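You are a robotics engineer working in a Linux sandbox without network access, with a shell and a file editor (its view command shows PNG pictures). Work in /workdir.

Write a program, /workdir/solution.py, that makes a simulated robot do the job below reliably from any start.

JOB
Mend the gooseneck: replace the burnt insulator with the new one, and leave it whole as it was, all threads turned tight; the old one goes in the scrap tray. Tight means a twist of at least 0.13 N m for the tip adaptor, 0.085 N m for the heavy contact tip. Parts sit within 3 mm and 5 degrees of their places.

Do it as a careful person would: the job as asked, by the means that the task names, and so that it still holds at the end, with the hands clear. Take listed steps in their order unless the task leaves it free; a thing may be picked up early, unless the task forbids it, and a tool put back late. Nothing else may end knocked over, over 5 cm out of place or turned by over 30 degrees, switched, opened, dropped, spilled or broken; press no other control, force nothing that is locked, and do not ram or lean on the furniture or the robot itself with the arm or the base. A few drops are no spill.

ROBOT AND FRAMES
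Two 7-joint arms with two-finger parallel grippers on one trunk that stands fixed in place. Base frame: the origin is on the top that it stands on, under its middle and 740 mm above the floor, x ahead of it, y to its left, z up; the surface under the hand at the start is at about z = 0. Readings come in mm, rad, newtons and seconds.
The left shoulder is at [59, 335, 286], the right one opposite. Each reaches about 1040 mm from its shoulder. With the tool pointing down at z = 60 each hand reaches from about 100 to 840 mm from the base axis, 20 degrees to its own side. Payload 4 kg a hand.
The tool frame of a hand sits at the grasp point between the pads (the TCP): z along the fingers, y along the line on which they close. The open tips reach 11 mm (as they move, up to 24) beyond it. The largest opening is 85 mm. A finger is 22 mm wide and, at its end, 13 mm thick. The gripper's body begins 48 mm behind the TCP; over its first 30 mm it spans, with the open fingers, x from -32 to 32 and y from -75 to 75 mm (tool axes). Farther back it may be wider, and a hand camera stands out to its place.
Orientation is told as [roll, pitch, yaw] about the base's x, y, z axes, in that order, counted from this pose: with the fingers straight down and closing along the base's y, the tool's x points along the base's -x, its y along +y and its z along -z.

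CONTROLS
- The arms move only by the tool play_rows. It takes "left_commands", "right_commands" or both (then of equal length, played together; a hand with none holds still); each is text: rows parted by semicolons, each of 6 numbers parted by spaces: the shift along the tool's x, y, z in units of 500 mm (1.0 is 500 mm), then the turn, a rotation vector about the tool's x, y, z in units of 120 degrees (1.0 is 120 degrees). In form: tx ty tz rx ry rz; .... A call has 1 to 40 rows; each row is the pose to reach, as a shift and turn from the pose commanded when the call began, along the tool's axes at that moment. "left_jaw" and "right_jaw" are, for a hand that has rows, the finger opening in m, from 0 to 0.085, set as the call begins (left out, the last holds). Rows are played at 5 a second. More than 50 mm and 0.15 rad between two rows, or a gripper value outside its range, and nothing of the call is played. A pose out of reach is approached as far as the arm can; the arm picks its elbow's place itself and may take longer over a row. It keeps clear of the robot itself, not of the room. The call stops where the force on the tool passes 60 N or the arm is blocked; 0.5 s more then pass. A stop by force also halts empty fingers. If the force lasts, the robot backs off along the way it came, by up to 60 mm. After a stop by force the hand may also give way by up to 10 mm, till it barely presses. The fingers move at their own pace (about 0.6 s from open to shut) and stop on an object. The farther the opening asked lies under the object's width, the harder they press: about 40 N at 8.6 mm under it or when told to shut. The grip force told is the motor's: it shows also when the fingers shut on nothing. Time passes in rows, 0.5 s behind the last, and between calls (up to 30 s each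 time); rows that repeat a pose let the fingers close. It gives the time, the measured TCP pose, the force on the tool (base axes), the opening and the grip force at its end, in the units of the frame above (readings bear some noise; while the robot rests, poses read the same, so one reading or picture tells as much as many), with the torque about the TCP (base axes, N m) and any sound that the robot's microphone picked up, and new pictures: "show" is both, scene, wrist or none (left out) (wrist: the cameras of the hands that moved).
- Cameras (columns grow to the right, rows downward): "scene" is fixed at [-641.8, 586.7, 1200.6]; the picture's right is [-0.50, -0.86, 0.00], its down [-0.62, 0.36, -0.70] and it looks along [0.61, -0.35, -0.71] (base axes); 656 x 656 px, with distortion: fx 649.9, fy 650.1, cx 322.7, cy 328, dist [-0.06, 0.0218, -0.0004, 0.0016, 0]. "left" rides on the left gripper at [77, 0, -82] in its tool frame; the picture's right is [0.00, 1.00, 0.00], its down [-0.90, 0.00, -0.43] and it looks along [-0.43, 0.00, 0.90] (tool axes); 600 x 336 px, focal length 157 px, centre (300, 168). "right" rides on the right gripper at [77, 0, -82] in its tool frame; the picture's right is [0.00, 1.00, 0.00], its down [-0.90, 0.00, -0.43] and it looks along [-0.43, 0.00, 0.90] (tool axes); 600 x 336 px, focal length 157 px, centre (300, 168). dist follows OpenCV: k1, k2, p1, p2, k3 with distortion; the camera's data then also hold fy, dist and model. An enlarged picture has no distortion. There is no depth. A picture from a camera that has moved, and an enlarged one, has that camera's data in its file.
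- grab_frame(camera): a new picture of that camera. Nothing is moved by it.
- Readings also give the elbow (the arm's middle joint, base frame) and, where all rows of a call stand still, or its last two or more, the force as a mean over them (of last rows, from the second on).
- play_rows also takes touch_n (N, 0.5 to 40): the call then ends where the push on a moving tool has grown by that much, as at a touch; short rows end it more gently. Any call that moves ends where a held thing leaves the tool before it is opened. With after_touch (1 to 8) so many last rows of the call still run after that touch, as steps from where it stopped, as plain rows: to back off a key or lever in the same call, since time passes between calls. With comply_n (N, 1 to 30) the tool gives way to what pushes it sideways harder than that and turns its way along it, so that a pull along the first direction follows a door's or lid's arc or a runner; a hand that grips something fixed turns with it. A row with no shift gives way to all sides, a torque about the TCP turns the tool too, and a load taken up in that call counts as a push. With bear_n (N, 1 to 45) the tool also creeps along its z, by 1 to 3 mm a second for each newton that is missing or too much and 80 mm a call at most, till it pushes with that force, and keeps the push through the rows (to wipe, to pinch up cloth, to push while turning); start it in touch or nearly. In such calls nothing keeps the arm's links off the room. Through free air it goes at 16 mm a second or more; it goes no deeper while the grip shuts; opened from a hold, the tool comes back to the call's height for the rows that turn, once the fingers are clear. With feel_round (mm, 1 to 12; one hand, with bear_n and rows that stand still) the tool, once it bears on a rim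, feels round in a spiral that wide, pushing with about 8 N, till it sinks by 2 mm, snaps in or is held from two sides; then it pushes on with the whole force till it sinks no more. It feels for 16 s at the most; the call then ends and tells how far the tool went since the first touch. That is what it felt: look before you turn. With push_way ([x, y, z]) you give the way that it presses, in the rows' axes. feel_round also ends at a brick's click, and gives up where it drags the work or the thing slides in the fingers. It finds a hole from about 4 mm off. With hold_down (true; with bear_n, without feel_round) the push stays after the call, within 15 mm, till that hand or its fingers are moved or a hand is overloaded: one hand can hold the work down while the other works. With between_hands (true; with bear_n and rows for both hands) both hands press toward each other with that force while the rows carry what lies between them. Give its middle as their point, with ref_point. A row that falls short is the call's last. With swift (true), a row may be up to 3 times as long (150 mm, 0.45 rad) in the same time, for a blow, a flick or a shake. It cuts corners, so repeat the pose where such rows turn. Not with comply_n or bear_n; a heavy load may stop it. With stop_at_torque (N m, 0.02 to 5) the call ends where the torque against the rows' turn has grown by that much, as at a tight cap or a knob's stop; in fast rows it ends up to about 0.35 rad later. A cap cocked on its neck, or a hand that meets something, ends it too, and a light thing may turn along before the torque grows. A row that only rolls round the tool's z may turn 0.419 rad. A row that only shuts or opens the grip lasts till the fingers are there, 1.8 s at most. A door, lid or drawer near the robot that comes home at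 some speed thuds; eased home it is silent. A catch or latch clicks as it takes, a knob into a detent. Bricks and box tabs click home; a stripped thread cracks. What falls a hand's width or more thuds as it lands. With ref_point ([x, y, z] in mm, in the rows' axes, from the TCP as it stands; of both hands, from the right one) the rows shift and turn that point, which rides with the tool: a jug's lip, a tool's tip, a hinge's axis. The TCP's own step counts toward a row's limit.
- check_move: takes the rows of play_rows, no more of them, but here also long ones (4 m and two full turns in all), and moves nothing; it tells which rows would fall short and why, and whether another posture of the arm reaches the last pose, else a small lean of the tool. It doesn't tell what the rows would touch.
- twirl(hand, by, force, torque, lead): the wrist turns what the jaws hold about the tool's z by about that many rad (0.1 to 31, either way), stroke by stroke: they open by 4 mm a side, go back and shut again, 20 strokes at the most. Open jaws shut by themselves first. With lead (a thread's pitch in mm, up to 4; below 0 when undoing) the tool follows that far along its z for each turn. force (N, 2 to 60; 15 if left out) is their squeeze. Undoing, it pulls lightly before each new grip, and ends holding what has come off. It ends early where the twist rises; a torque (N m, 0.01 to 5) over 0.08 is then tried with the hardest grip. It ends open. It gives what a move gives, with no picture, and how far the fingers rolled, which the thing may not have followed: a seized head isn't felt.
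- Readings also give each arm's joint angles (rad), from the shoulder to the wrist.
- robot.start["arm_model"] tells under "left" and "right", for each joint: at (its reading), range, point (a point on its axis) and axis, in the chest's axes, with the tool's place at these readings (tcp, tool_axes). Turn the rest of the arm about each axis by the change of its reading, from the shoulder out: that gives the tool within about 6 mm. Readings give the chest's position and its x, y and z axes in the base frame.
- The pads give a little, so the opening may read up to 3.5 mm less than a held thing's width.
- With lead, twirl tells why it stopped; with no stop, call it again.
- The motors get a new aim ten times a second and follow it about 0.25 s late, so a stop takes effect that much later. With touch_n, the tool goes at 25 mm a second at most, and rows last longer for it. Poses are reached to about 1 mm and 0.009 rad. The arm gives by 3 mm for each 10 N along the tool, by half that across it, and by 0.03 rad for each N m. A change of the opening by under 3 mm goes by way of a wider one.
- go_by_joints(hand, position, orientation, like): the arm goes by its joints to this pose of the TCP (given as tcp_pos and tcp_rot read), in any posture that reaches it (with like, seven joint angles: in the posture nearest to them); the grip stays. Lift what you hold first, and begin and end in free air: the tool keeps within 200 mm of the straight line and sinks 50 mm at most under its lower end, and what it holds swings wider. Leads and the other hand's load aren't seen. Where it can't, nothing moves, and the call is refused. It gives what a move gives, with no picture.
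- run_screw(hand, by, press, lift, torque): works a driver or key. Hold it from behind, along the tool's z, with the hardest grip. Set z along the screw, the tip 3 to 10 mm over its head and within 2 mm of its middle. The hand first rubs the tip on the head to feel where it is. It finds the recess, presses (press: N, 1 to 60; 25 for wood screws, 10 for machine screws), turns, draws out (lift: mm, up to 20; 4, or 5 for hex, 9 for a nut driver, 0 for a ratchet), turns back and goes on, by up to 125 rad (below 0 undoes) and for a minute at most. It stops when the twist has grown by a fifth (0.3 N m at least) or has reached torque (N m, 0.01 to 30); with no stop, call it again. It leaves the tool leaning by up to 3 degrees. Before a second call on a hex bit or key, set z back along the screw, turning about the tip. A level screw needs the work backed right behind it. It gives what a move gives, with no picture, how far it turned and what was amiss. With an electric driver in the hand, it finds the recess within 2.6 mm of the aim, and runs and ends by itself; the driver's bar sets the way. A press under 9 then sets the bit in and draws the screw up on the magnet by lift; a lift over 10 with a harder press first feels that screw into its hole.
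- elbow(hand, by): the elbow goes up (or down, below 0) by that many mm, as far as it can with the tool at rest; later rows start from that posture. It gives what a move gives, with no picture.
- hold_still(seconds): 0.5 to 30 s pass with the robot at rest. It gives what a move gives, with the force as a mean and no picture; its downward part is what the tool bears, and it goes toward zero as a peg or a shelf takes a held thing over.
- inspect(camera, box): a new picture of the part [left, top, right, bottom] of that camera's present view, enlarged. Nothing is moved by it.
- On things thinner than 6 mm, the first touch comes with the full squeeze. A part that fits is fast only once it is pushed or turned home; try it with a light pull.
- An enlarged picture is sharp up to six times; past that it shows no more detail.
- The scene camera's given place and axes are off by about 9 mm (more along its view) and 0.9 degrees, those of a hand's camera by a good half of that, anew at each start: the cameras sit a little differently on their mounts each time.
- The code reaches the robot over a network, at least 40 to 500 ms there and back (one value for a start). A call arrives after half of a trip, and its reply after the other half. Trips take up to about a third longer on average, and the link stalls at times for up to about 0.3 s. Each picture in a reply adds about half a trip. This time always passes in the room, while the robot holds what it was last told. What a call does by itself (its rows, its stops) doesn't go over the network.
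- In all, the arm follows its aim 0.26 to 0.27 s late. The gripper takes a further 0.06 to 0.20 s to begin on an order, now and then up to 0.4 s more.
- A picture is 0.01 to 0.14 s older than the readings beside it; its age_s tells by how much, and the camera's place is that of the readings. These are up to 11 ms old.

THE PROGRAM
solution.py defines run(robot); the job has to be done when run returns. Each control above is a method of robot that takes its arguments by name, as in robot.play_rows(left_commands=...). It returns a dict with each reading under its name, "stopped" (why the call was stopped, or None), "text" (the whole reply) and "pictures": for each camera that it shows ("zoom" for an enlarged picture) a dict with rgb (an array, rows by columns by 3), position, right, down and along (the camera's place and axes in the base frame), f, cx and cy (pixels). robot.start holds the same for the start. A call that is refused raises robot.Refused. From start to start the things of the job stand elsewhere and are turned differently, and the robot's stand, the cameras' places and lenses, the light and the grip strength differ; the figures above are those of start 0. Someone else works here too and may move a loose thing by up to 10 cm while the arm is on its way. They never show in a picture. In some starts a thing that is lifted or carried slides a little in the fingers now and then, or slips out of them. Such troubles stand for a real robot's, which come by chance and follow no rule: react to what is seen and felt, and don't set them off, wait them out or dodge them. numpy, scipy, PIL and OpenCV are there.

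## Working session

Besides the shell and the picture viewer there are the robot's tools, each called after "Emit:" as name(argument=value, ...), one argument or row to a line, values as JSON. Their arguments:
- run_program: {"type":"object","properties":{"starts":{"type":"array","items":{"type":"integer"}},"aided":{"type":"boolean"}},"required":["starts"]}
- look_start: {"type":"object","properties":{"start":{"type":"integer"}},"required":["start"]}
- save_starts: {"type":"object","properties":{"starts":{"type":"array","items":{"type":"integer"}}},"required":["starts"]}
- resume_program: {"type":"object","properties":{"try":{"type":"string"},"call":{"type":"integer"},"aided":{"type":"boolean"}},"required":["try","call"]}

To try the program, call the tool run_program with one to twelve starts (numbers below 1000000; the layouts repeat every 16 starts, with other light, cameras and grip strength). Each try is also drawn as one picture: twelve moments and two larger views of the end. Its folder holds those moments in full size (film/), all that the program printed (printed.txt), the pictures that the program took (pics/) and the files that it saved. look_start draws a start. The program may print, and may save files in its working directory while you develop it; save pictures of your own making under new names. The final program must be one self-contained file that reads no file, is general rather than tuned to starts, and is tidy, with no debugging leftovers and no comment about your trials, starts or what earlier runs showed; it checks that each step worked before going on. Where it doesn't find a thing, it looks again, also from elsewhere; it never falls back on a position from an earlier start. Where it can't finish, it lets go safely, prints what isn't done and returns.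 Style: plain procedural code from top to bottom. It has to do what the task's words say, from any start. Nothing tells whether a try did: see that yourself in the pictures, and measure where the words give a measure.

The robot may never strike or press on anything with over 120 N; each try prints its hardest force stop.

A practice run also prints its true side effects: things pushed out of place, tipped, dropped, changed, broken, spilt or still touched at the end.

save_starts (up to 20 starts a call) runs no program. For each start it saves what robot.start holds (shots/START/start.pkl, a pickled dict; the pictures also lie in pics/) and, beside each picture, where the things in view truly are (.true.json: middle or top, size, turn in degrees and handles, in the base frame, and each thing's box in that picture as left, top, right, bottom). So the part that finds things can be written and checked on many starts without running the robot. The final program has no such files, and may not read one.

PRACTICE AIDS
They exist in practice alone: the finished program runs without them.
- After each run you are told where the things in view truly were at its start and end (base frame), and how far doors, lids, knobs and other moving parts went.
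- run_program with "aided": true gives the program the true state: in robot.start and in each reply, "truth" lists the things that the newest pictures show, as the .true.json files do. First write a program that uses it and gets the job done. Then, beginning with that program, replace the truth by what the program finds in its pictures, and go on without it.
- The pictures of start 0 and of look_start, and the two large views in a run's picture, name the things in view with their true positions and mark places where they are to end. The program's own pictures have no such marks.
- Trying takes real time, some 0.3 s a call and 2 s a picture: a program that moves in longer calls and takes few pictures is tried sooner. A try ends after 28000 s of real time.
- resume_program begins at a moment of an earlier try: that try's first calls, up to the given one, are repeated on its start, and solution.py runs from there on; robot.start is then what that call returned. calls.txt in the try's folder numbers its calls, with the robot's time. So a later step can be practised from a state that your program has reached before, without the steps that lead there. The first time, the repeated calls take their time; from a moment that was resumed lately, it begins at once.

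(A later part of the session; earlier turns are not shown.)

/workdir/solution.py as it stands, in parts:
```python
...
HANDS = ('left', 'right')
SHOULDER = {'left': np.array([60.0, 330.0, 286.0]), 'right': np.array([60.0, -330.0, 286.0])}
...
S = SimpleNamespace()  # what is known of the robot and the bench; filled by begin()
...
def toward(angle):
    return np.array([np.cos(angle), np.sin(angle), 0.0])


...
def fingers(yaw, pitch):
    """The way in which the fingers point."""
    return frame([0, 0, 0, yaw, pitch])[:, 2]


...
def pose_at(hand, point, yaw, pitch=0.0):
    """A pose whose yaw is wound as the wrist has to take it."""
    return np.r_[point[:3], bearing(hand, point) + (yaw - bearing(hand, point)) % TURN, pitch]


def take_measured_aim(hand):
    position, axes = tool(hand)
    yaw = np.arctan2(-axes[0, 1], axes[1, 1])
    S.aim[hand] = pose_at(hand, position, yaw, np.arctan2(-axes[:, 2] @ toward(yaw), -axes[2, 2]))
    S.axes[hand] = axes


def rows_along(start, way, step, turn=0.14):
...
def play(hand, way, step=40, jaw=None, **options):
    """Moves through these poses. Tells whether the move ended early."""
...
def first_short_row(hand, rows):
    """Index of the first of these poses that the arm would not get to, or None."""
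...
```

Emit:
run_program(
  starts=[4,10,5,7,11,13,14,1,6,9],
  aided=true,
)

```text
start 4: the program ran to its end; ended at 644 s after 345 calls; force stops 0; side effects: none; picture: runs/035_start4/film.png
truly, at the start (base frame, mm): insulator middle [203.0, -194.0, 8.0], turned 160.0 degrees; heavy contact tip middle [203.0, -285.0, 182.0], turned -45.0 degrees; push-on nozzle middle [203.0, -285.0, 165.0], turned -45.0 degrees; scrap top [442.0, -482.0, 4.0], turned -56.0 degrees; leaflet middle [319.0, -28.0, 133.0], turned -41.0 degrees; inlet guide middle [337.0, -547.0, 20.0], turned -47.0 degrees; grooved drive roll middle [493.0, -221.0, 10.0], turned -51.0 degrees; scrap tray middle [442.0, -482.0, 13.0], turned -56.0 degrees
truly, at the end (base frame, mm): insulator middle [203.0, -285.0, 133.0], turned 164.0 degrees; gas diffuser middle [203.0, -285.0, 162.0], turned -71.0 degrees; spatter guard middle [203.0, -284.0, 178.0], turned -151.0 degrees; heavy contact tip middle [203.0, -285.0, 182.0], turned -97.0 degrees; push-on nozzle middle [203.0, -285.0, 165.0], turned -65.0 degrees; burnt insulator middle [446.0, -490.0, 12.0], turned -153.0 degrees; scrap top [442.0, -482.0, 4.0], turned -56.0 degrees; leaflet middle [319.0, -28.0, 133.0], turned -41.0 degrees
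Setback: the new insulator slipped out of the fingers
The gooseneck is mended.

start 10: the program ran to its end; ended at 539 s after 354 calls; force stops 0; side effects: none; picture: runs/035_start10/film.png
truly, at the start (base frame, mm): insulator middle [31.0, 159.0, 8.0], turned -153.0 degrees; heavy contact tip middle [210.0, 292.0, 182.0], turned -135.0 degrees; push-on nozzle middle [210.0, 292.0, 165.0], turned -135.0 degrees; scrap top [142.0, 45.0, 4.0], turned -135.0 degrees; leaflet middle [555.0, 228.0, 133.0], turned -142.0 degrees; grooved drive roll middle [274.0, 2.0, 10.0], turned -141.0 degrees; scrap tray middle [142.0, 45.0, 13.0], turned -135.0 degrees
truly, at the end (base frame, mm): spatter guard middle [210.0, 292.0, 178.0], turned -144.0 degrees; heavy contact tip middle [210.0, 292.0, 182.0], turned -137.0 degrees; push-on nozzle middle [210.0, 292.0, 165.0], turned -136.0 degrees; burnt insulator middle [136.0, 40.0, 12.0], turned -134.0 degrees; scrap top [142.0, 45.0, 4.0], turned -135.0 degrees
Setback: the new insulator slipped out of the fingers
Setback: the guard is not rightly between the fingers
The gooseneck is mended.

start 5: the program ran to its end; ended at 775 s after 1375 calls; force stops 0; side effects: none; picture: runs/035_start5/film.png
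truly, at the start (base frame, mm): insulator middle [306.0, -204.0, 8.0], turned -3.0 degrees; heavy contact tip middle [203.0, -285.0, 182.0], turned -45.0 degrees; push-on nozzle middle [203.0, -285.0, 165.0], turned -45.0 degrees; scrap top [518.0, -395.0, 4.0], turned -16.0 degrees; leaflet middle [371.0, 20.0, 133.0], turned -40.0 degrees; inlet guide middle [337.0, -547.0, 20.0], turned -47.0 degrees; scrap tray middle [518.0, -395.0, 13.0], turned -16.0 degrees; grooved drive roll middle [493.0, -221.0, 10.0], turned -51.0 degrees
truly, at the end (base frame, mm): insulator middle [51.0, -265.0, 8.0], turned 125.0 degrees; gas diffuser middle [-76.0, -154.0, 32.0], turned -66.0 degrees; spatter guard middle [172.0, -5.0, 7.0], turned 159.0 degrees; tip adaptor middle [-76.0, -154.0, 20.0], turned -66.0 degrees; heavy contact tip middle [-76.0, -154.0, 52.0], turned -65.0 degrees; push-on nozzle middle [205.0, -129.0, 40.0], turned -41.0 degrees; burnt insulator middle [516.0, -399.0, 12.0], turned 14.0 degrees; scrap top [518.0, -395.0, 4.0], turned -16.0 degrees; leaflet middle [371.0, 20.0, 133.0], turned -40.0 degrees
Setback: the new insulator slipped out of the fingers
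Setback: the new insulator is not to be seen
Setback: the new insulator is not to be seen
Setback: the new insulator is not to be seen
Setback: the new insulator is not to be seen
Setback: the new insulator is not to be seen
Setback: the new insulator is not to be seen
Not done: put on the new insulator; set in the adaptor with diffuser and tip; turn the threads tight; put on the spatter guard; push on the nozzle.

start 7: the program ran to its end; ended at 475 s after 278 calls; force stops 0; side effects: none; picture: runs/035_start7/film.png
truly, at the start (base frame, mm): insulator middle [226.0, -198.0, 8.0], turned 55.0 degrees; heavy contact tip middle [203.0, -285.0, 182.0], turned -45.0 degrees; push-on nozzle middle [203.0, -285.0, 165.0], turned -45.0 degrees; scrap top [420.0, -362.0, 4.0], turned -15.0 degrees; leaflet middle [306.0, 50.0, 133.0], turned -39.0 degrees; grooved drive roll middle [493.0, -221.0, 10.0], turned -51.0 degrees; inlet guide middle [337.0, -547.0, 20.0], turned -47.0 degrees; scrap tray middle [420.0, -362.0, 13.0], turned -15.0 degrees
truly, at the end (base frame, mm): spatter guard middle [203.0, -284.0, 178.0], turned -44.0 degrees; heavy contact tip middle [203.0, -285.0, 182.0], turned -113.0 degrees; push-on nozzle middle [203.0, -285.0, 165.0], turned -44.0 degrees; burnt insulator middle [425.0, -361.0, 12.0], turned 10.0 degrees; scrap top [420.0, -362.0, 4.0], turned -15.0 degrees; leaflet middle [306.0, 50.0, 133.0], turned -39.0 degrees
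The gooseneck is mended.

start 11: the program ran to its end; ended at 571 s after 309 calls; force stops 0; side effects: none; picture: runs/035_start11/film.png
truly, at the start (base frame, mm): insulator middle [137.0, -255.0, 8.0], turned -146.0 degrees; heavy contact tip middle [203.0, -285.0, 182.0], turned -45.0 degrees; push-on nozzle middle [203.0, -285.0, 165.0], turned -45.0 degrees; scrap top [435.0, -405.0, 4.0], turned -6.0 degrees; leaflet middle [309.0, 54.0, 133.0], turned -30.0 degrees; inlet guide middle [337.0, -547.0, 20.0], turned -47.0 degrees; grooved drive roll middle [493.0, -221.0, 10.0], turned -51.0 degrees
truly, at the end (base frame, mm): heavy contact tip middle [203.0, -285.0, 182.0], turned -71.0 degrees; push-on nozzle middle [203.0, -285.0, 165.0], turned -44.0 degrees; burnt insulator middle [434.0, -409.0, 12.0], turned 9.0 degrees; scrap top [435.0, -405.0, 4.0], turned -6.0 degrees; leaflet middle [309.0, 54.0, 133.0], turned -30.0 degrees
The gooseneck is mended.

start 13: the program ran to its end; ended at 522 s after 273 calls; force stops 0; side effects: none; picture: runs/035_start13/film.png
truly, at the start (base frame, mm): insulator middle [241.0, -220.0, 8.0], turned 135.0 degrees; heavy contact tip middle [203.0, -285.0, 182.0], turned -45.0 degrees; push-on nozzle middle [203.0, -285.0, 165.0], turned -45.0 degrees; scrap top [424.0, -359.0, 4.0], turned -40.0 degrees; leaflet middle [251.0, 27.0, 133.0], turned -42.0 degrees; inlet guide middle [337.0, -547.0, 20.0], turned -47.0 degrees; grooved drive roll middle [493.0, -221.0, 10.0], turned -51.0 degrees; scrap tray middle [424.0, -359.0, 13.0], turned -40.0 degrees
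truly, at the end (base frame, mm): insulator middle [202.0, -285.0, 133.0], turned 139.0 degrees; spatter guard middle [203.0, -286.0, 178.0], turned -19.0 degrees; heavy contact tip middle [203.0, -285.0, 182.0], turned -111.0 degrees; push-on nozzle middle [203.0, -285.0, 165.0], turned -169.0 degrees; burnt insulator middle [425.0, -357.0, 12.0], turned -10.0 degrees; scrap top [424.0, -359.0, 4.0], turned -40.0 degrees; leaflet middle [251.0, 27.0, 133.0], turned -42.0 degrees
The gooseneck is mended.

start 14: the program ran to its end; ended at 562 s after 304 calls; force stops 0; side effects: none; picture: runs/035_start14/film.png
truly, at the start (base frame, mm): insulator middle [313.0, -461.0, 8.0], turned -149.0 degrees; heavy contact tip middle [203.0, -285.0, 182.0], turned -45.0 degrees; push-on nozzle middle [203.0, -285.0, 165.0], turned -45.0 degrees; scrap top [433.0, -331.0, 4.0], turned -64.0 degrees; leaflet middle [361.0, 58.0, 133.0], turned -33.0 degrees; grooved drive roll middle [493.0, -221.0, 10.0], turned -51.0 degrees; inlet guide middle [337.0, -547.0, 20.0], turned -47.0 degrees
truly, at the end (base frame, mm): insulator middle [203.0, -285.0, 133.0], turned -55.0 degrees; gas diffuser middle [203.0, -285.0, 162.0], turned -133.0 degrees; spatter guard middle [202.0, -286.0, 178.0], turned -67.0 degrees; tip adaptor middle [203.0, -285.0, 150.0], turned -133.0 degrees; heavy contact tip middle [203.0, -285.0, 182.0], turned -158.0 degrees; push-on nozzle middle [203.0, -285.0, 165.0], turned -45.0 degrees; burnt insulator middle [440.0, -332.0, 12.0], turned -47.0 degrees; scrap top [433.0, -331.0, 4.0], turned -64.0 degrees; leaflet middle [361.0, 58.0, 133.0], turned -33.0 degrees
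The gooseneck is mended.

start 1: the program ran to its end; ended at 671 s after 397 calls; force stops 0; side effects: none; picture: runs/035_start1/film.png
truly, at the start (base frame, mm): insulator middle [190.0, -135.0, 8.0], turned 34.0 degrees; push-on nozzle middle [108.0, -205.0, 165.0], turned 90.0 degrees; scrap top [72.0, 135.0, 4.0], turned 103.0 degrees; inlet guide middle [198.0, 75.0, 20.0], turned 88.0 degrees
truly, at the end (base frame, mm): insulator middle [108.0, -205.0, 133.0], turned 109.0 degrees; gas diffuser middle [108.0, -205.0, 162.0], turned 40.0 degrees; spatter guard middle [108.0, -205.0, 178.0], turned 91.0 degrees; tip adaptor middle [108.0, -205.0, 150.0], turned 40.0 degrees; heavy contact tip middle [108.0, -205.0, 182.0], turned 11.0 degrees; push-on nozzle middle [108.0, -205.0, 165.0], turned 90.0 degrees; burnt insulator middle [74.0, 135.0, 12.0], turned 68.0 degrees; scrap top [72.0, 135.0, 4.0], turned 103.0 degrees; scrap tray middle [72.0, 135.0, 13.0], turned 103.0 degrees; inlet guide middle [198.0, 75.0, 20.0], turned 88.0 degrees
Setback: the new insulator is not rightly between the fingers
The gooseneck is mended.

start 6: the program ran to its end; ended at 732 s after 383 calls; force stops 0; side effects: none; picture: runs/035_start6/film.png
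truly, at the start (base frame, mm): insulator middle [28.0, -184.0, 8.0], turned -139.0 degrees; push-on nozzle middle [108.0, -205.0, 165.0], turned 90.0 degrees; scrap top [86.0, 143.0, 4.0], turned 86.0 degrees
truly, at the end (base frame, mm): spatter guard middle [108.0, -205.0, 178.0], turned 90.0 degrees; heavy contact tip middle [108.0, -205.0, 182.0], turned 110.0 degrees; push-on nozzle middle [108.0, -205.0, 165.0], turned 90.0 degrees; burnt insulator middle [80.0, 145.0, 12.0], turned 29.0 degrees; scrap top [86.0, 143.0, 4.0], turned 86.0 degrees; inlet guide middle [198.0, 75.0, 20.0], turned 88.0 degrees; scrap tray middle [86.0, 143.0, 13.0], turned 86.0 degrees
Setback: the head does not go on
The gooseneck is mended.

start 9: the program ran to its end; ended at 512 s after 271 calls; force stops 0; side effects: none; picture: runs/035_start9/film.png
truly, at the start (base frame, mm): insulator middle [64.0, -121.0, 8.0], turned -170.0 degrees; push-on nozzle middle [158.0, -155.0, 165.0], turned 90.0 degrees; scrap top [96.0, 177.0, 4.0], turned 56.0 degrees; inlet guide middle [248.0, 125.0, 20.0], turned 88.0 degrees
truly, at the end (base frame, mm): heavy contact tip middle [158.0, -155.0, 182.0], turned 64.0 degrees; push-on nozzle middle [158.0, -155.0, 165.0], turned 90.0 degrees; burnt insulator middle [93.0, 176.0, 12.0], turned 50.0 degrees; scrap top [96.0, 177.0, 4.0], turned 56.0 degrees; scrap tray middle [96.0, 177.0, 13.0], turned 56.0 degrees; inlet guide middle [248.0, 125.0, 20.0], turned 88.0 degrees
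The gooseneck is mended.
```

```bash
cd /workdir && dev/lc 035_start5 "> put_on new" 400 200 | grep -v "\. check" | head -50; dev/lg 035_start5 | grep -E "release|go " | head -30
```

```text
 274.3 #189 > put_on new insulator
 274.3 #189 > grab new insulator left
 277.8 #191 . l [ 308.8 -205.2 80.2] [-0. 0. -1.47] F [0.2, 0.4, 0.1] Mz -0.03 w 35.8 e23 J1.2,0.9,0.2,1.3,-0.2,1.0,-2.7 {'left_jaw': 0.036} 
 277.8 #191 = go left [17] 55 36.0 -> [ 310. -205. 26.5 4.82 0. ]
 277.8 #192 = refine _ new insulator _ [2] 1.0 -> 0.96 mid [ 306. -203.5 8. ] [0. 0.] T([306.0, -204.0, 8.0] tilt 0 yaw -3.0 @192)
 277.8 #192 = refine _ new insulator _ [3] 1.0 -> 0.71 mid [ 306.25 -202.5 10.5 ] [0.07 1.57] T([306.0, -204.0, 8.0] tilt 0 yaw -3.0 @192)
 279.6 #194 . l [ 304.7 -203.6 80.9] [-0. 0. -1.48] F [0.3, 0.5, -0.5] Mz 0.03 w 35.8 e24 J1.2,0.9,0.2,1.3,-0.2,1.0,-2.7 {'left_jaw': 0.036} 
 279.6 #194 = go left [17] 55 36.0 -> [ 306. -203.5 26.5 4.81 0. ]
 279.6 #195 = refine _ new insulator _ [2] 1.0 -> 0.96 mid [ 306. -203.75 8. ] [0. 0.] T([306.0, -204.0, 8.0] tilt 0 yaw -3.0 @195)
 279.6 #195 = refine _ new insulator _ [3] 1.0 -> 0.73 mid [ 305.5 -202.5 10.5] [0.08 1.57] T([306.0, -204.0, 8.0] tilt 0 yaw -3.0 @195)
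 280.9 #197 . l [ 304.7 -203.5 80.6] [-0. 0. -1.48] F [-0.1, -0.1, 0.5] Mz -0.01 w 35.8 e24 J1.2,0.9,0.2,1.3,-0.2,1.0,-2.7 
 282.0 #198 . l [ 306.8 -203.5 81.1] [-0. 0. -1.47] F [-0.3, -0.1, -0.8] Mz 0.01 w 35.8 e23 J1.2,0.9,0.2,1.3,-0.2,1.0,-2.7 
 285.4 #199 . l [ 307.6 -203.6 26.7] [-0. 0. -1.48] F [0.7, -0.2, -0.2] Mz 0.0 w 35.8 e20 J1.2,0.9,0.2,1.3,-0.2,0.9,-2.7 {'touch_n': 3} 
 285.4 #199 = lower left [ 306. -203.75 26.5 4.81 0. ] 0 4 -> 0.0
 286.7 #200 . l [ 307.4 -203.6 27.5] [-0. 0. -1.48] F [0.1, -0.1, 0.0] Mz -0.02 w 21.0 e19 J1.2,0.9,0.2,1.3,-0.2,0.9,-2.7 {'left_jaw': 0.0} 
 288.3 #201 . l [ 307.3 -203.8 62.5] [-0. 0. -1.48] F [-0.2, -0.3, 0.7] Mz -0.04 w 21.0 e20 J1.2,0.9,0.2,1.3,-0.2,1.0,-2.7 
 291.9 #203 . l [ 201.3 -284.6 185.3] [-0. 0. -2.38] F [-0.2, -0.2, 0.1] Mz 0.02 w 0.1 e-2 J1.3,0.9,0.0,0.9,-0.0,1.4,-2.1 ['heard: thud', 'stopped in row 13 (left hand): the held thing left the tool; 
 291.9 #203 TROUBLE drop
 291.9 #203 SETBACK the new insulator slipped out of the fingers
 291.9 #203 > back_off
 293.3 #204 . l [ 201.4 -284.6 185.7] [-0. 0. -2.38] F [0.2, -0.3, 0.0] Mz 0.01 w 45.6 e-2 J1.3,0.9,0.0,0.9,-0.0,1.4,-2.1 {'left_jaw': np.float64(0.046)} 
 294.9 #205 . l [ 200.4 -284.8 254.6] [-0. 0. -2.38] F [0.0, 0.2, -0.8] Mz 0.0 w 45.6 e-6 J1.3,0.9,0.0,0.7,-0.0,1.6,-2.1 
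 294.9 #205 > put_on new insulator
 294.9 #205 > grab new insulator left
 294.9 #205 > search new insulator
 299.9 #207 . l [ 201.5 -285.7 290. ] [-0. 0. 1.8] F [0.5, -0.4, 0.1] Mz 0.04 w 85.2 e-36 J1.3,0.9,-0.3,0.6,0.3,1.7,-0.1 {'left_jaw': 0.085} 
 299.9 #207 = go left [17] -> [ 201.3 -284.6 290. 1.81 0. ]
 299.9 #209 = refine _ new insulator _ [2] 2.5 -> 0.25 mid [ 69.3 -269.6 8. ] [0. 0.] T([51.0, -265.0, 8.0] tilt 0 yaw 125.0 @209)
 299.9 #209 = refine _ new insulator _ [3] 2.5 -> 0.27 mid [ 69.8 -271.35 10.5 ] [0.59 1.57] T([51.0, -265.0, 8.0] tilt 0 yaw 125.0 @209)
 299.9 #209 = refine _ new insulator _ [1] 2.5 -> 0.00 mid [ 202.61 -284.5 124.5 ] [0. 0.] T([51.0, -265.0, 8.0] tilt 0 yaw 125.0 @209)
 305.3 #211 . l [ 201.8 -284. 290.4] [-0. -0. 0.41] F [-0.4, -0.5, -0.3] Mz -0.01 w 85.2 e-49 J1.2,0.9,-0.5,0.6,0.4,1.7,1.2 {'left_jaw': 0.085} 
 305.3 #211 = go left [17] -> [ 201.3 -284.6 290. 0.41 0. ]
 305.3 #213 = refine _ new insulator _ [2] 2.5 -> 0.18 mid [ 68.55 -269.6 8. ] [0. 0.] T([51.0, -265.0, 8.0] tilt 0 yaw 125.0 @213)
 305.3 #213 = refine _ new insulator _ [3] 2.5 -> 0.21 mid [ 68.8 -269.85 10.5 ] [2.33 1.57] T([51.0, -265.0, 8.0] tilt 0 yaw 125.0 @213)
 305.3 #213 = refine _ new insulator _ [1] 2.5 -> 0.00 mid [ 202.61 -284.5 124.5 ] [0. 0.] T([51.0, -265.0, 8.0] tilt 0 yaw 125.0 @213)
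 313.3 #215 . l [ 201.4 -285. 290.5] [ 0. 0. -3.08] F [-0.2, -0.4, 0.9] Mz 0.02 w 85.2 e-13 J1.3,0.9,-0.1,0.6,0.1,1.7,-1.4 {'left_jaw': 0.085} 
 313.3 #215 = go left [17] -> [ 201.3 -284.6 290. 3.21 0. ]
 313.3 #217 = refine _ new insulator _ [2] 2.5 -> 0.29 mid [ 67.3 -264.35 8. ] [0. 0.] T([51.0, -265.0, 8.0] tilt 0 yaw 125.0 @217)
 313.3 #217 = refine _ new insulator _ [3] 2.5 -> 0.28 mid [ 69.05 -264.85 10.5 ] [2.52 1.57] T([51.0, -265.0, 8.0] tilt 0 yaw 125.0 @217)
 313.3 #217 = refine _ new insulator _ [1] 2.5 -> 0.00 mid [ 202.61 -284.5 124.5 ] [0. 0.] T([51.0, -265.0, 8.0] tilt 0 yaw 125.0 @217)
 317.5 #219 . l [ 375.5 -239. 290.1] [ 0. -0. 2.09] F [0.4, 0.1, 0.2] Mz 0.02 w 85.2 e-20 J1.0,1.0,-0.2,0.4,0.2,1.8,-0.1 {'left_jaw': 0.085} 
 317.5 #219 = go left [17] -> [ 375.57 -238.26 290. 2.09 0. ]
 317.5 #221 = refine _ new insulator _ [2] 2.5 -> 0.00 mid [ 266.8 -419.1 8. ] [0. 0.] T([51.0, -265.0, 8.0] tilt 0 yaw 125.0 @221)
 317.5 #221 = refine _ new insulator _ [3] 2.5 -> 0.00 mid [ 266.8 -419.1 10.5] [-0.51 1.57] T([51.0, -265.0, 8.0] tilt 0 yaw 125.0 @221)
 317.5 #221 = refine _ new insulator _ [1] 2.5 -> 0.02 mid [ 202.61 -284.5 139.75] [0. 0.] T([51.0, -265.0, 8.0] tilt 0 yaw 125.0 @221)
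 321.5 #223 . l [ 299.6 -111.4 291. ] [-0. 0. 2.08] F [0.0, -0.6, -0.6] Mz 0.0 w 85.2 e-47 J0.9,0.5,-0.3,1.3,0.2,1.4,-0.1 {'left_jaw': 0.085} 
 321.5 #223 = go left [17] -> [ 301.3 -111.39 290. 2.08 0. ]
 321.5 #225 = refine _ new insulator _ [2] 2.5 -> 0.07 mid [391.55 -76.39 8. ] [0. 0.] T([51.0, -265.0, 8.0] tilt 0 yaw 125.0 @225)
 321.5 #225 = refine _ new insulator _ [3] 2.5 -> 0.10 mid [392.8 -69.89 10.5 ] [2.42 1.57] T([51.0, -265.0, 8.0] tilt 0 yaw 125.0 @225)
 321.5 #225 = refine _ new insulator _ [1] 2.5 -> 0.00 mid [ 202.61 -284.5 124.5 ] [0. 0.] T([51.0, -265.0, 8.0] tilt 0 yaw 125.0 @225)
  39.2 #25   = go left [17] -> [ 205.   -280.    245.      3.56    0.  ]
  40.8 #27    = go left [2] -> [ 205.   -280.    290.      3.56    0.  ]
  44.4 #31    = go left [2] -> [ 200.   -283.5   290.      4.56    0.  ]
  49.3 #35    = go left [2] -> [ 200.75 -286.25  265.      2.56    0.  ]
  54.5 #39    = go left [2] -> [ 202.5  -282.5   245.      4.56    0.  ]
  57.9 #42    = go left [2] -> [ 201.75 -285.25  245.      3.56    0.  ]
  62.8 #51    = go left [8] 72 43 -> [ 202.61 -284.5   173.      3.56    0.  ]
  77.2 #60    = go left [6] 45 -> [ 205.81 -129.57   48.9     3.63    0.  ]
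  83.0 #62    > release left [ 205. -130.    0.    0.    0.]
  89.6 #67    = go left [8] 55 35.6 -> [ 202.61 -284.5   197.5     3.56    0.  ]
 105.3 #76    = go left [4] 45 -> [170.76  -4.14  27.01   0.85   0.  ]
 111.1 #78    > release left [170.  -5.   0.   0.   0.]
 117.5 #83   = go left [3] 55 33.4 -> [ 202.61 -284.5   199.5     1.33    0.  ]
 135.2 #95    = go left [3] 55 33.4 -> [ 202.61 -284.5   199.5     1.85    0.  ]
 233.3 #137    = go left [6] 45 -> [ -74.71 -154.58   69.5     4.11    0.  ]
 238.6 #139    > release left [ -75. -155.    0.    0.    0.]
 247.3 #146    = go left [8] 55 36.0 -> [ 202.61 -284.5   151.5     3.91    0.  ]
 263.4 #183   = go left [14] 90 -> [ 512.71 -385.1    28.86    4.94   -0.6 ]
 271.6 #186   > release left [ 515.16 -397.98    4.      0.      0.  ]
 277.8 #191    = go left [17] 55 36.0 -> [ 310.   -205.     26.5     4.82    0.  ]
 279.6 #194    = go left [17] 55 36.0 -> [ 306.   -203.5    26.5     4.81    0.  ]
 299.9 #207     = go left [17] -> [ 201.3  -284.6   290.      1.81    0.  ]
 305.3 #211     = go left [17] -> [ 201.3  -284.6   290.      0.41    0.  ]
 313.3 #215     = go left [17] -> [ 201.3  -284.6   290.      3.21    0.  ]
 317.5 #219     = go left [17] -> [ 375.57 -238.26  290.      2.09    0.  ]
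 321.5 #223     = go left [17] -> [ 301.3  -111.39  290.      2.08    0.  ]
 325.9 #227     = go left [17] -> [ 101.3  -111.39  290.      1.67    0.  ]
 338.6 #350     = go left [17] -> None
 348.8 #351     = go right [17] -> None
 348.8 #385     = go left [17] -> None
```

View /workdir/runs/035_start5/film.png

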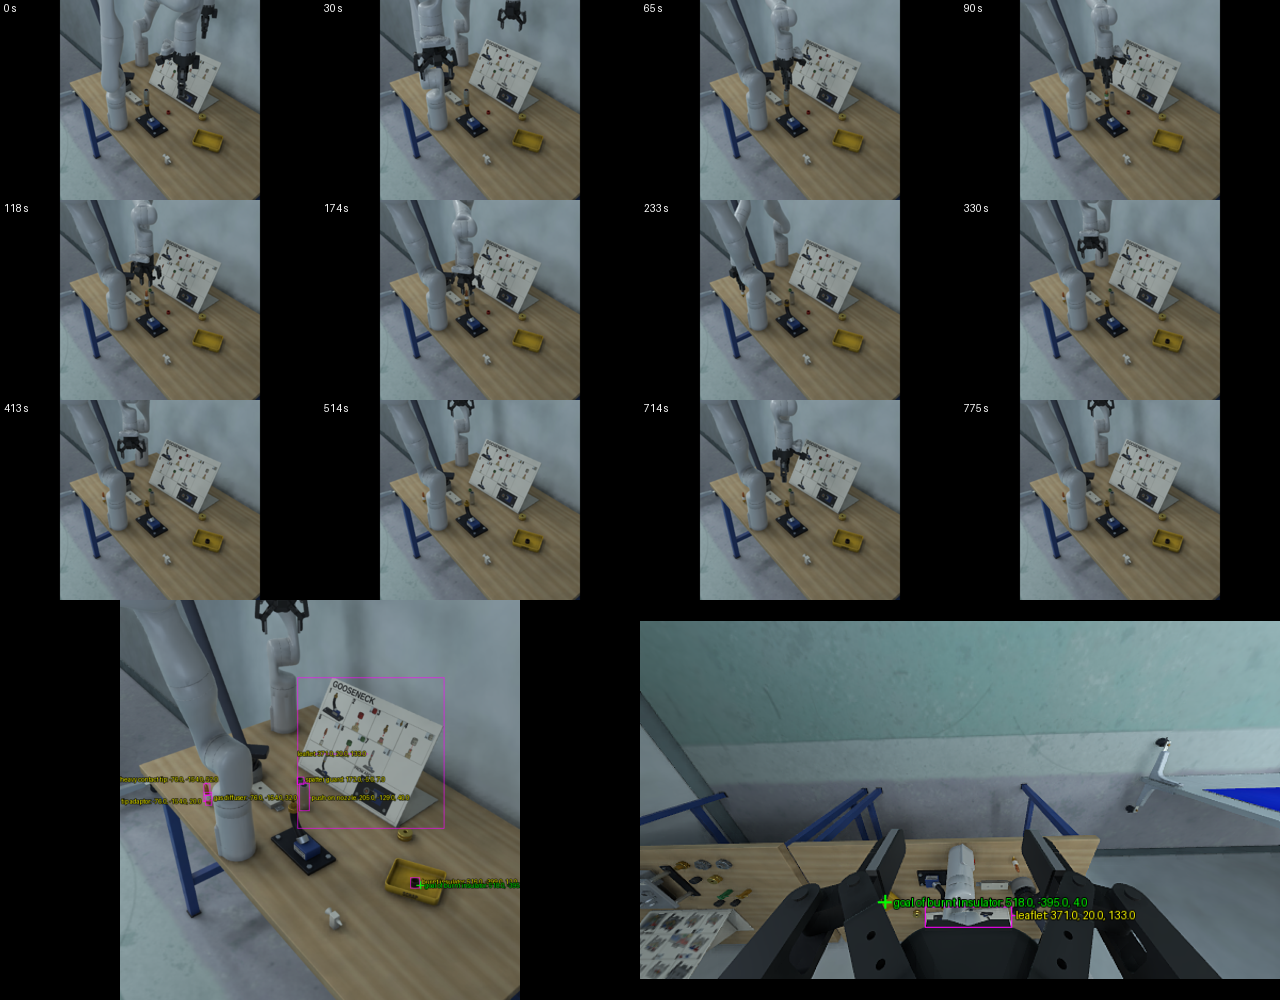

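```bash
cd /workdir && cat src/*.py > solution.py && cat >> solution.py <<'EOF'

def run(robot):
    S.robot, S.read = robot, dict(robot.start)
    S.aim, S.axes, S.load = {}, {}, dict.fromkeys(HANDS)
    h='left'
    take_measured_aim(h)
    print(S.aim[h].round(2))
    for ang in (1.7, 1.0, 0.4):
      for side,pitch in ((0,0),(1,0),(0,0.3),(0,0.6),(0,0.9),(0,1.1),(1,-0.3),(1,-0.6),(1,-0.8)):
        out=[]
        yaw=ang+np.pi*side
        rs=np.arange(150,40,-5)
        rows=[pose_at(h, np.r_[SHOULDER['right'][:2]+r*toward(ang)[:2],11.5]-16*fingers(yaw,pitch),yaw,pitch) for r in rs]
        pre=[np.r_[rows[0][:2],200,rows[0][3:]]]
        play(h,[S.aim[h]],jaw=36) if S.read['left_grip_width']>40 else None
        way=rows_along(S.aim[h],pre,100,0.5)
        k=first_short_row(h, way+rows)
        t=S.read['text']
        print(ang,side,pitch,fingers(yaw,pitch).round(2), None if k is None else ('pre' if k<len(way) else rs[k-len(way)]), re.findall(r'\(row \d+: ([^;]*)',t))
EOF
```

```text
(no output)
```

Emit:
resume_program(
  try="035_start5",
  call=224,
)

```text
start 5: the program ran to its end; ended at 324 s after 28 calls; force stops 0; side effects: none; picture: runs/036_start5/film.png
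truly, at the start (base frame, mm): insulator middle [306.0, -204.0, 8.0], turned -3.0 degrees; heavy contact tip middle [203.0, -285.0, 182.0], turned -45.0 degrees; push-on nozzle middle [203.0, -285.0, 165.0], turned -45.0 degrees; scrap top [518.0, -395.0, 4.0], turned -16.0 degrees; leaflet middle [371.0, 20.0, 133.0], turned -40.0 degrees; inlet guide middle [337.0, -547.0, 20.0], turned -47.0 degrees; scrap tray middle [518.0, -395.0, 13.0], turned -16.0 degrees; grooved drive roll middle [493.0, -221.0, 10.0], turned -51.0 degrees
truly, at the end (base frame, mm): insulator middle [225.0, -272.0, 18.0], turned -53.0 degrees; gas diffuser middle [-76.0, -154.0, 32.0], turned -66.0 degrees; spatter guard middle [172.0, -4.0, 7.0], turned 159.0 degrees; tip adaptor middle [-76.0, -154.0, 20.0], turned -66.0 degrees; heavy contact tip middle [-76.0, -154.0, 52.0], turned -65.0 degrees; push-on nozzle middle [204.0, -129.0, 40.0], turned -41.0 degrees; burnt insulator middle [516.0, -399.0, 12.0], turned 14.0 degrees; scrap top [518.0, -395.0, 4.0], turned -16.0 degrees; leaflet middle [371.0, 20.0, 133.0], turned -40.0 degrees; grooved drive roll middle [493.0, -221.0, 10.0], turned -51.0 degrees
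[ 299.9  -111.6   295.      2.08    0.  ]
1.7 0 0 [ 0.  0. -1.] pre ['the arm would meet the other arm']
1.7 1 0 [ 0.  0. -1.] 105 ['the arm would meet the other arm']
1.7 0 0.3 [ 0.04 -0.29 -0.96] 105 ["the arm would meet the robot's body"]
1.7 0 0.6 [ 0.07 -0.56 -0.83] 150 ["the arm would meet the robot's body"]
1.7 0 0.9 [ 0.1  -0.78 -0.62] 150 ["the arm would meet the robot's body"]
1.7 0 1.1 [ 0.11 -0.88 -0.45] 150 ["the arm would meet the robot's body"]
1.7 1 -0.3 [ 0.04 -0.29 -0.96] 65 ["the arm would meet the robot's body"]
1.7 1 -0.6 [ 0.07 -0.56 -0.83] 150 ["the arm would meet the robot's body"]
1.7 1 -0.8 [ 0.09 -0.71 -0.7 ] pre ["the arm would meet the robot's body"]
1.0 0 0 [ 0.  0. -1.] 150 ["the arm would meet the robot's body"]
1.0 1 0 [ 0.  0. -1.] 100 ["the arm would meet the robot's body"]
1.0 0 0.3 [-0.16 -0.25 -0.96] 105 ["the arm would meet the robot's body"]
1.0 0 0.6 [-0.31 -0.48 -0.83] 65 ["the arm would meet the robot's body"]
1.0 0 0.9 [-0.42 -0.66 -0.62] None []
1.0 0 1.1 [-0.48 -0.75 -0.45] None []
1.0 1 -0.3 [-0.16 -0.25 -0.96] 70 ["the arm would meet the robot's body"]
1.0 1 -0.6 [-0.31 -0.48 -0.83] 45 ["the arm would meet the robot's body"]
1.0 1 -0.8 [-0.39 -0.6  -0.7 ] None []
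0.4 0 0 [ 0.  0. -1.] pre ['the arm would meet the other arm']
0.4 1 0 [ 0.  0. -1.] 110 ['the arm would meet the other arm']
0.4 0 0.3 [-0.27 -0.12 -0.96] 105 ["the arm would meet the robot's body"]
0.4 0 0.6 [-0.52 -0.22 -0.83] 65 ["the arm would meet the robot's body"]
0.4 0 0.9 [-0.72 -0.31 -0.62] None []
0.4 0 1.1 [-0.82 -0.35 -0.45] None []
0.4 1 -0.3 [-0.27 -0.12 -0.96] 70 ["the arm would meet the robot's body"]
0.4 1 -0.6 [-0.52 -0.22 -0.83] 45 ["the arm would meet the robot's body"]
0.4 1 -0.8 [-0.66 -0.28 -0.7 ] None []
```

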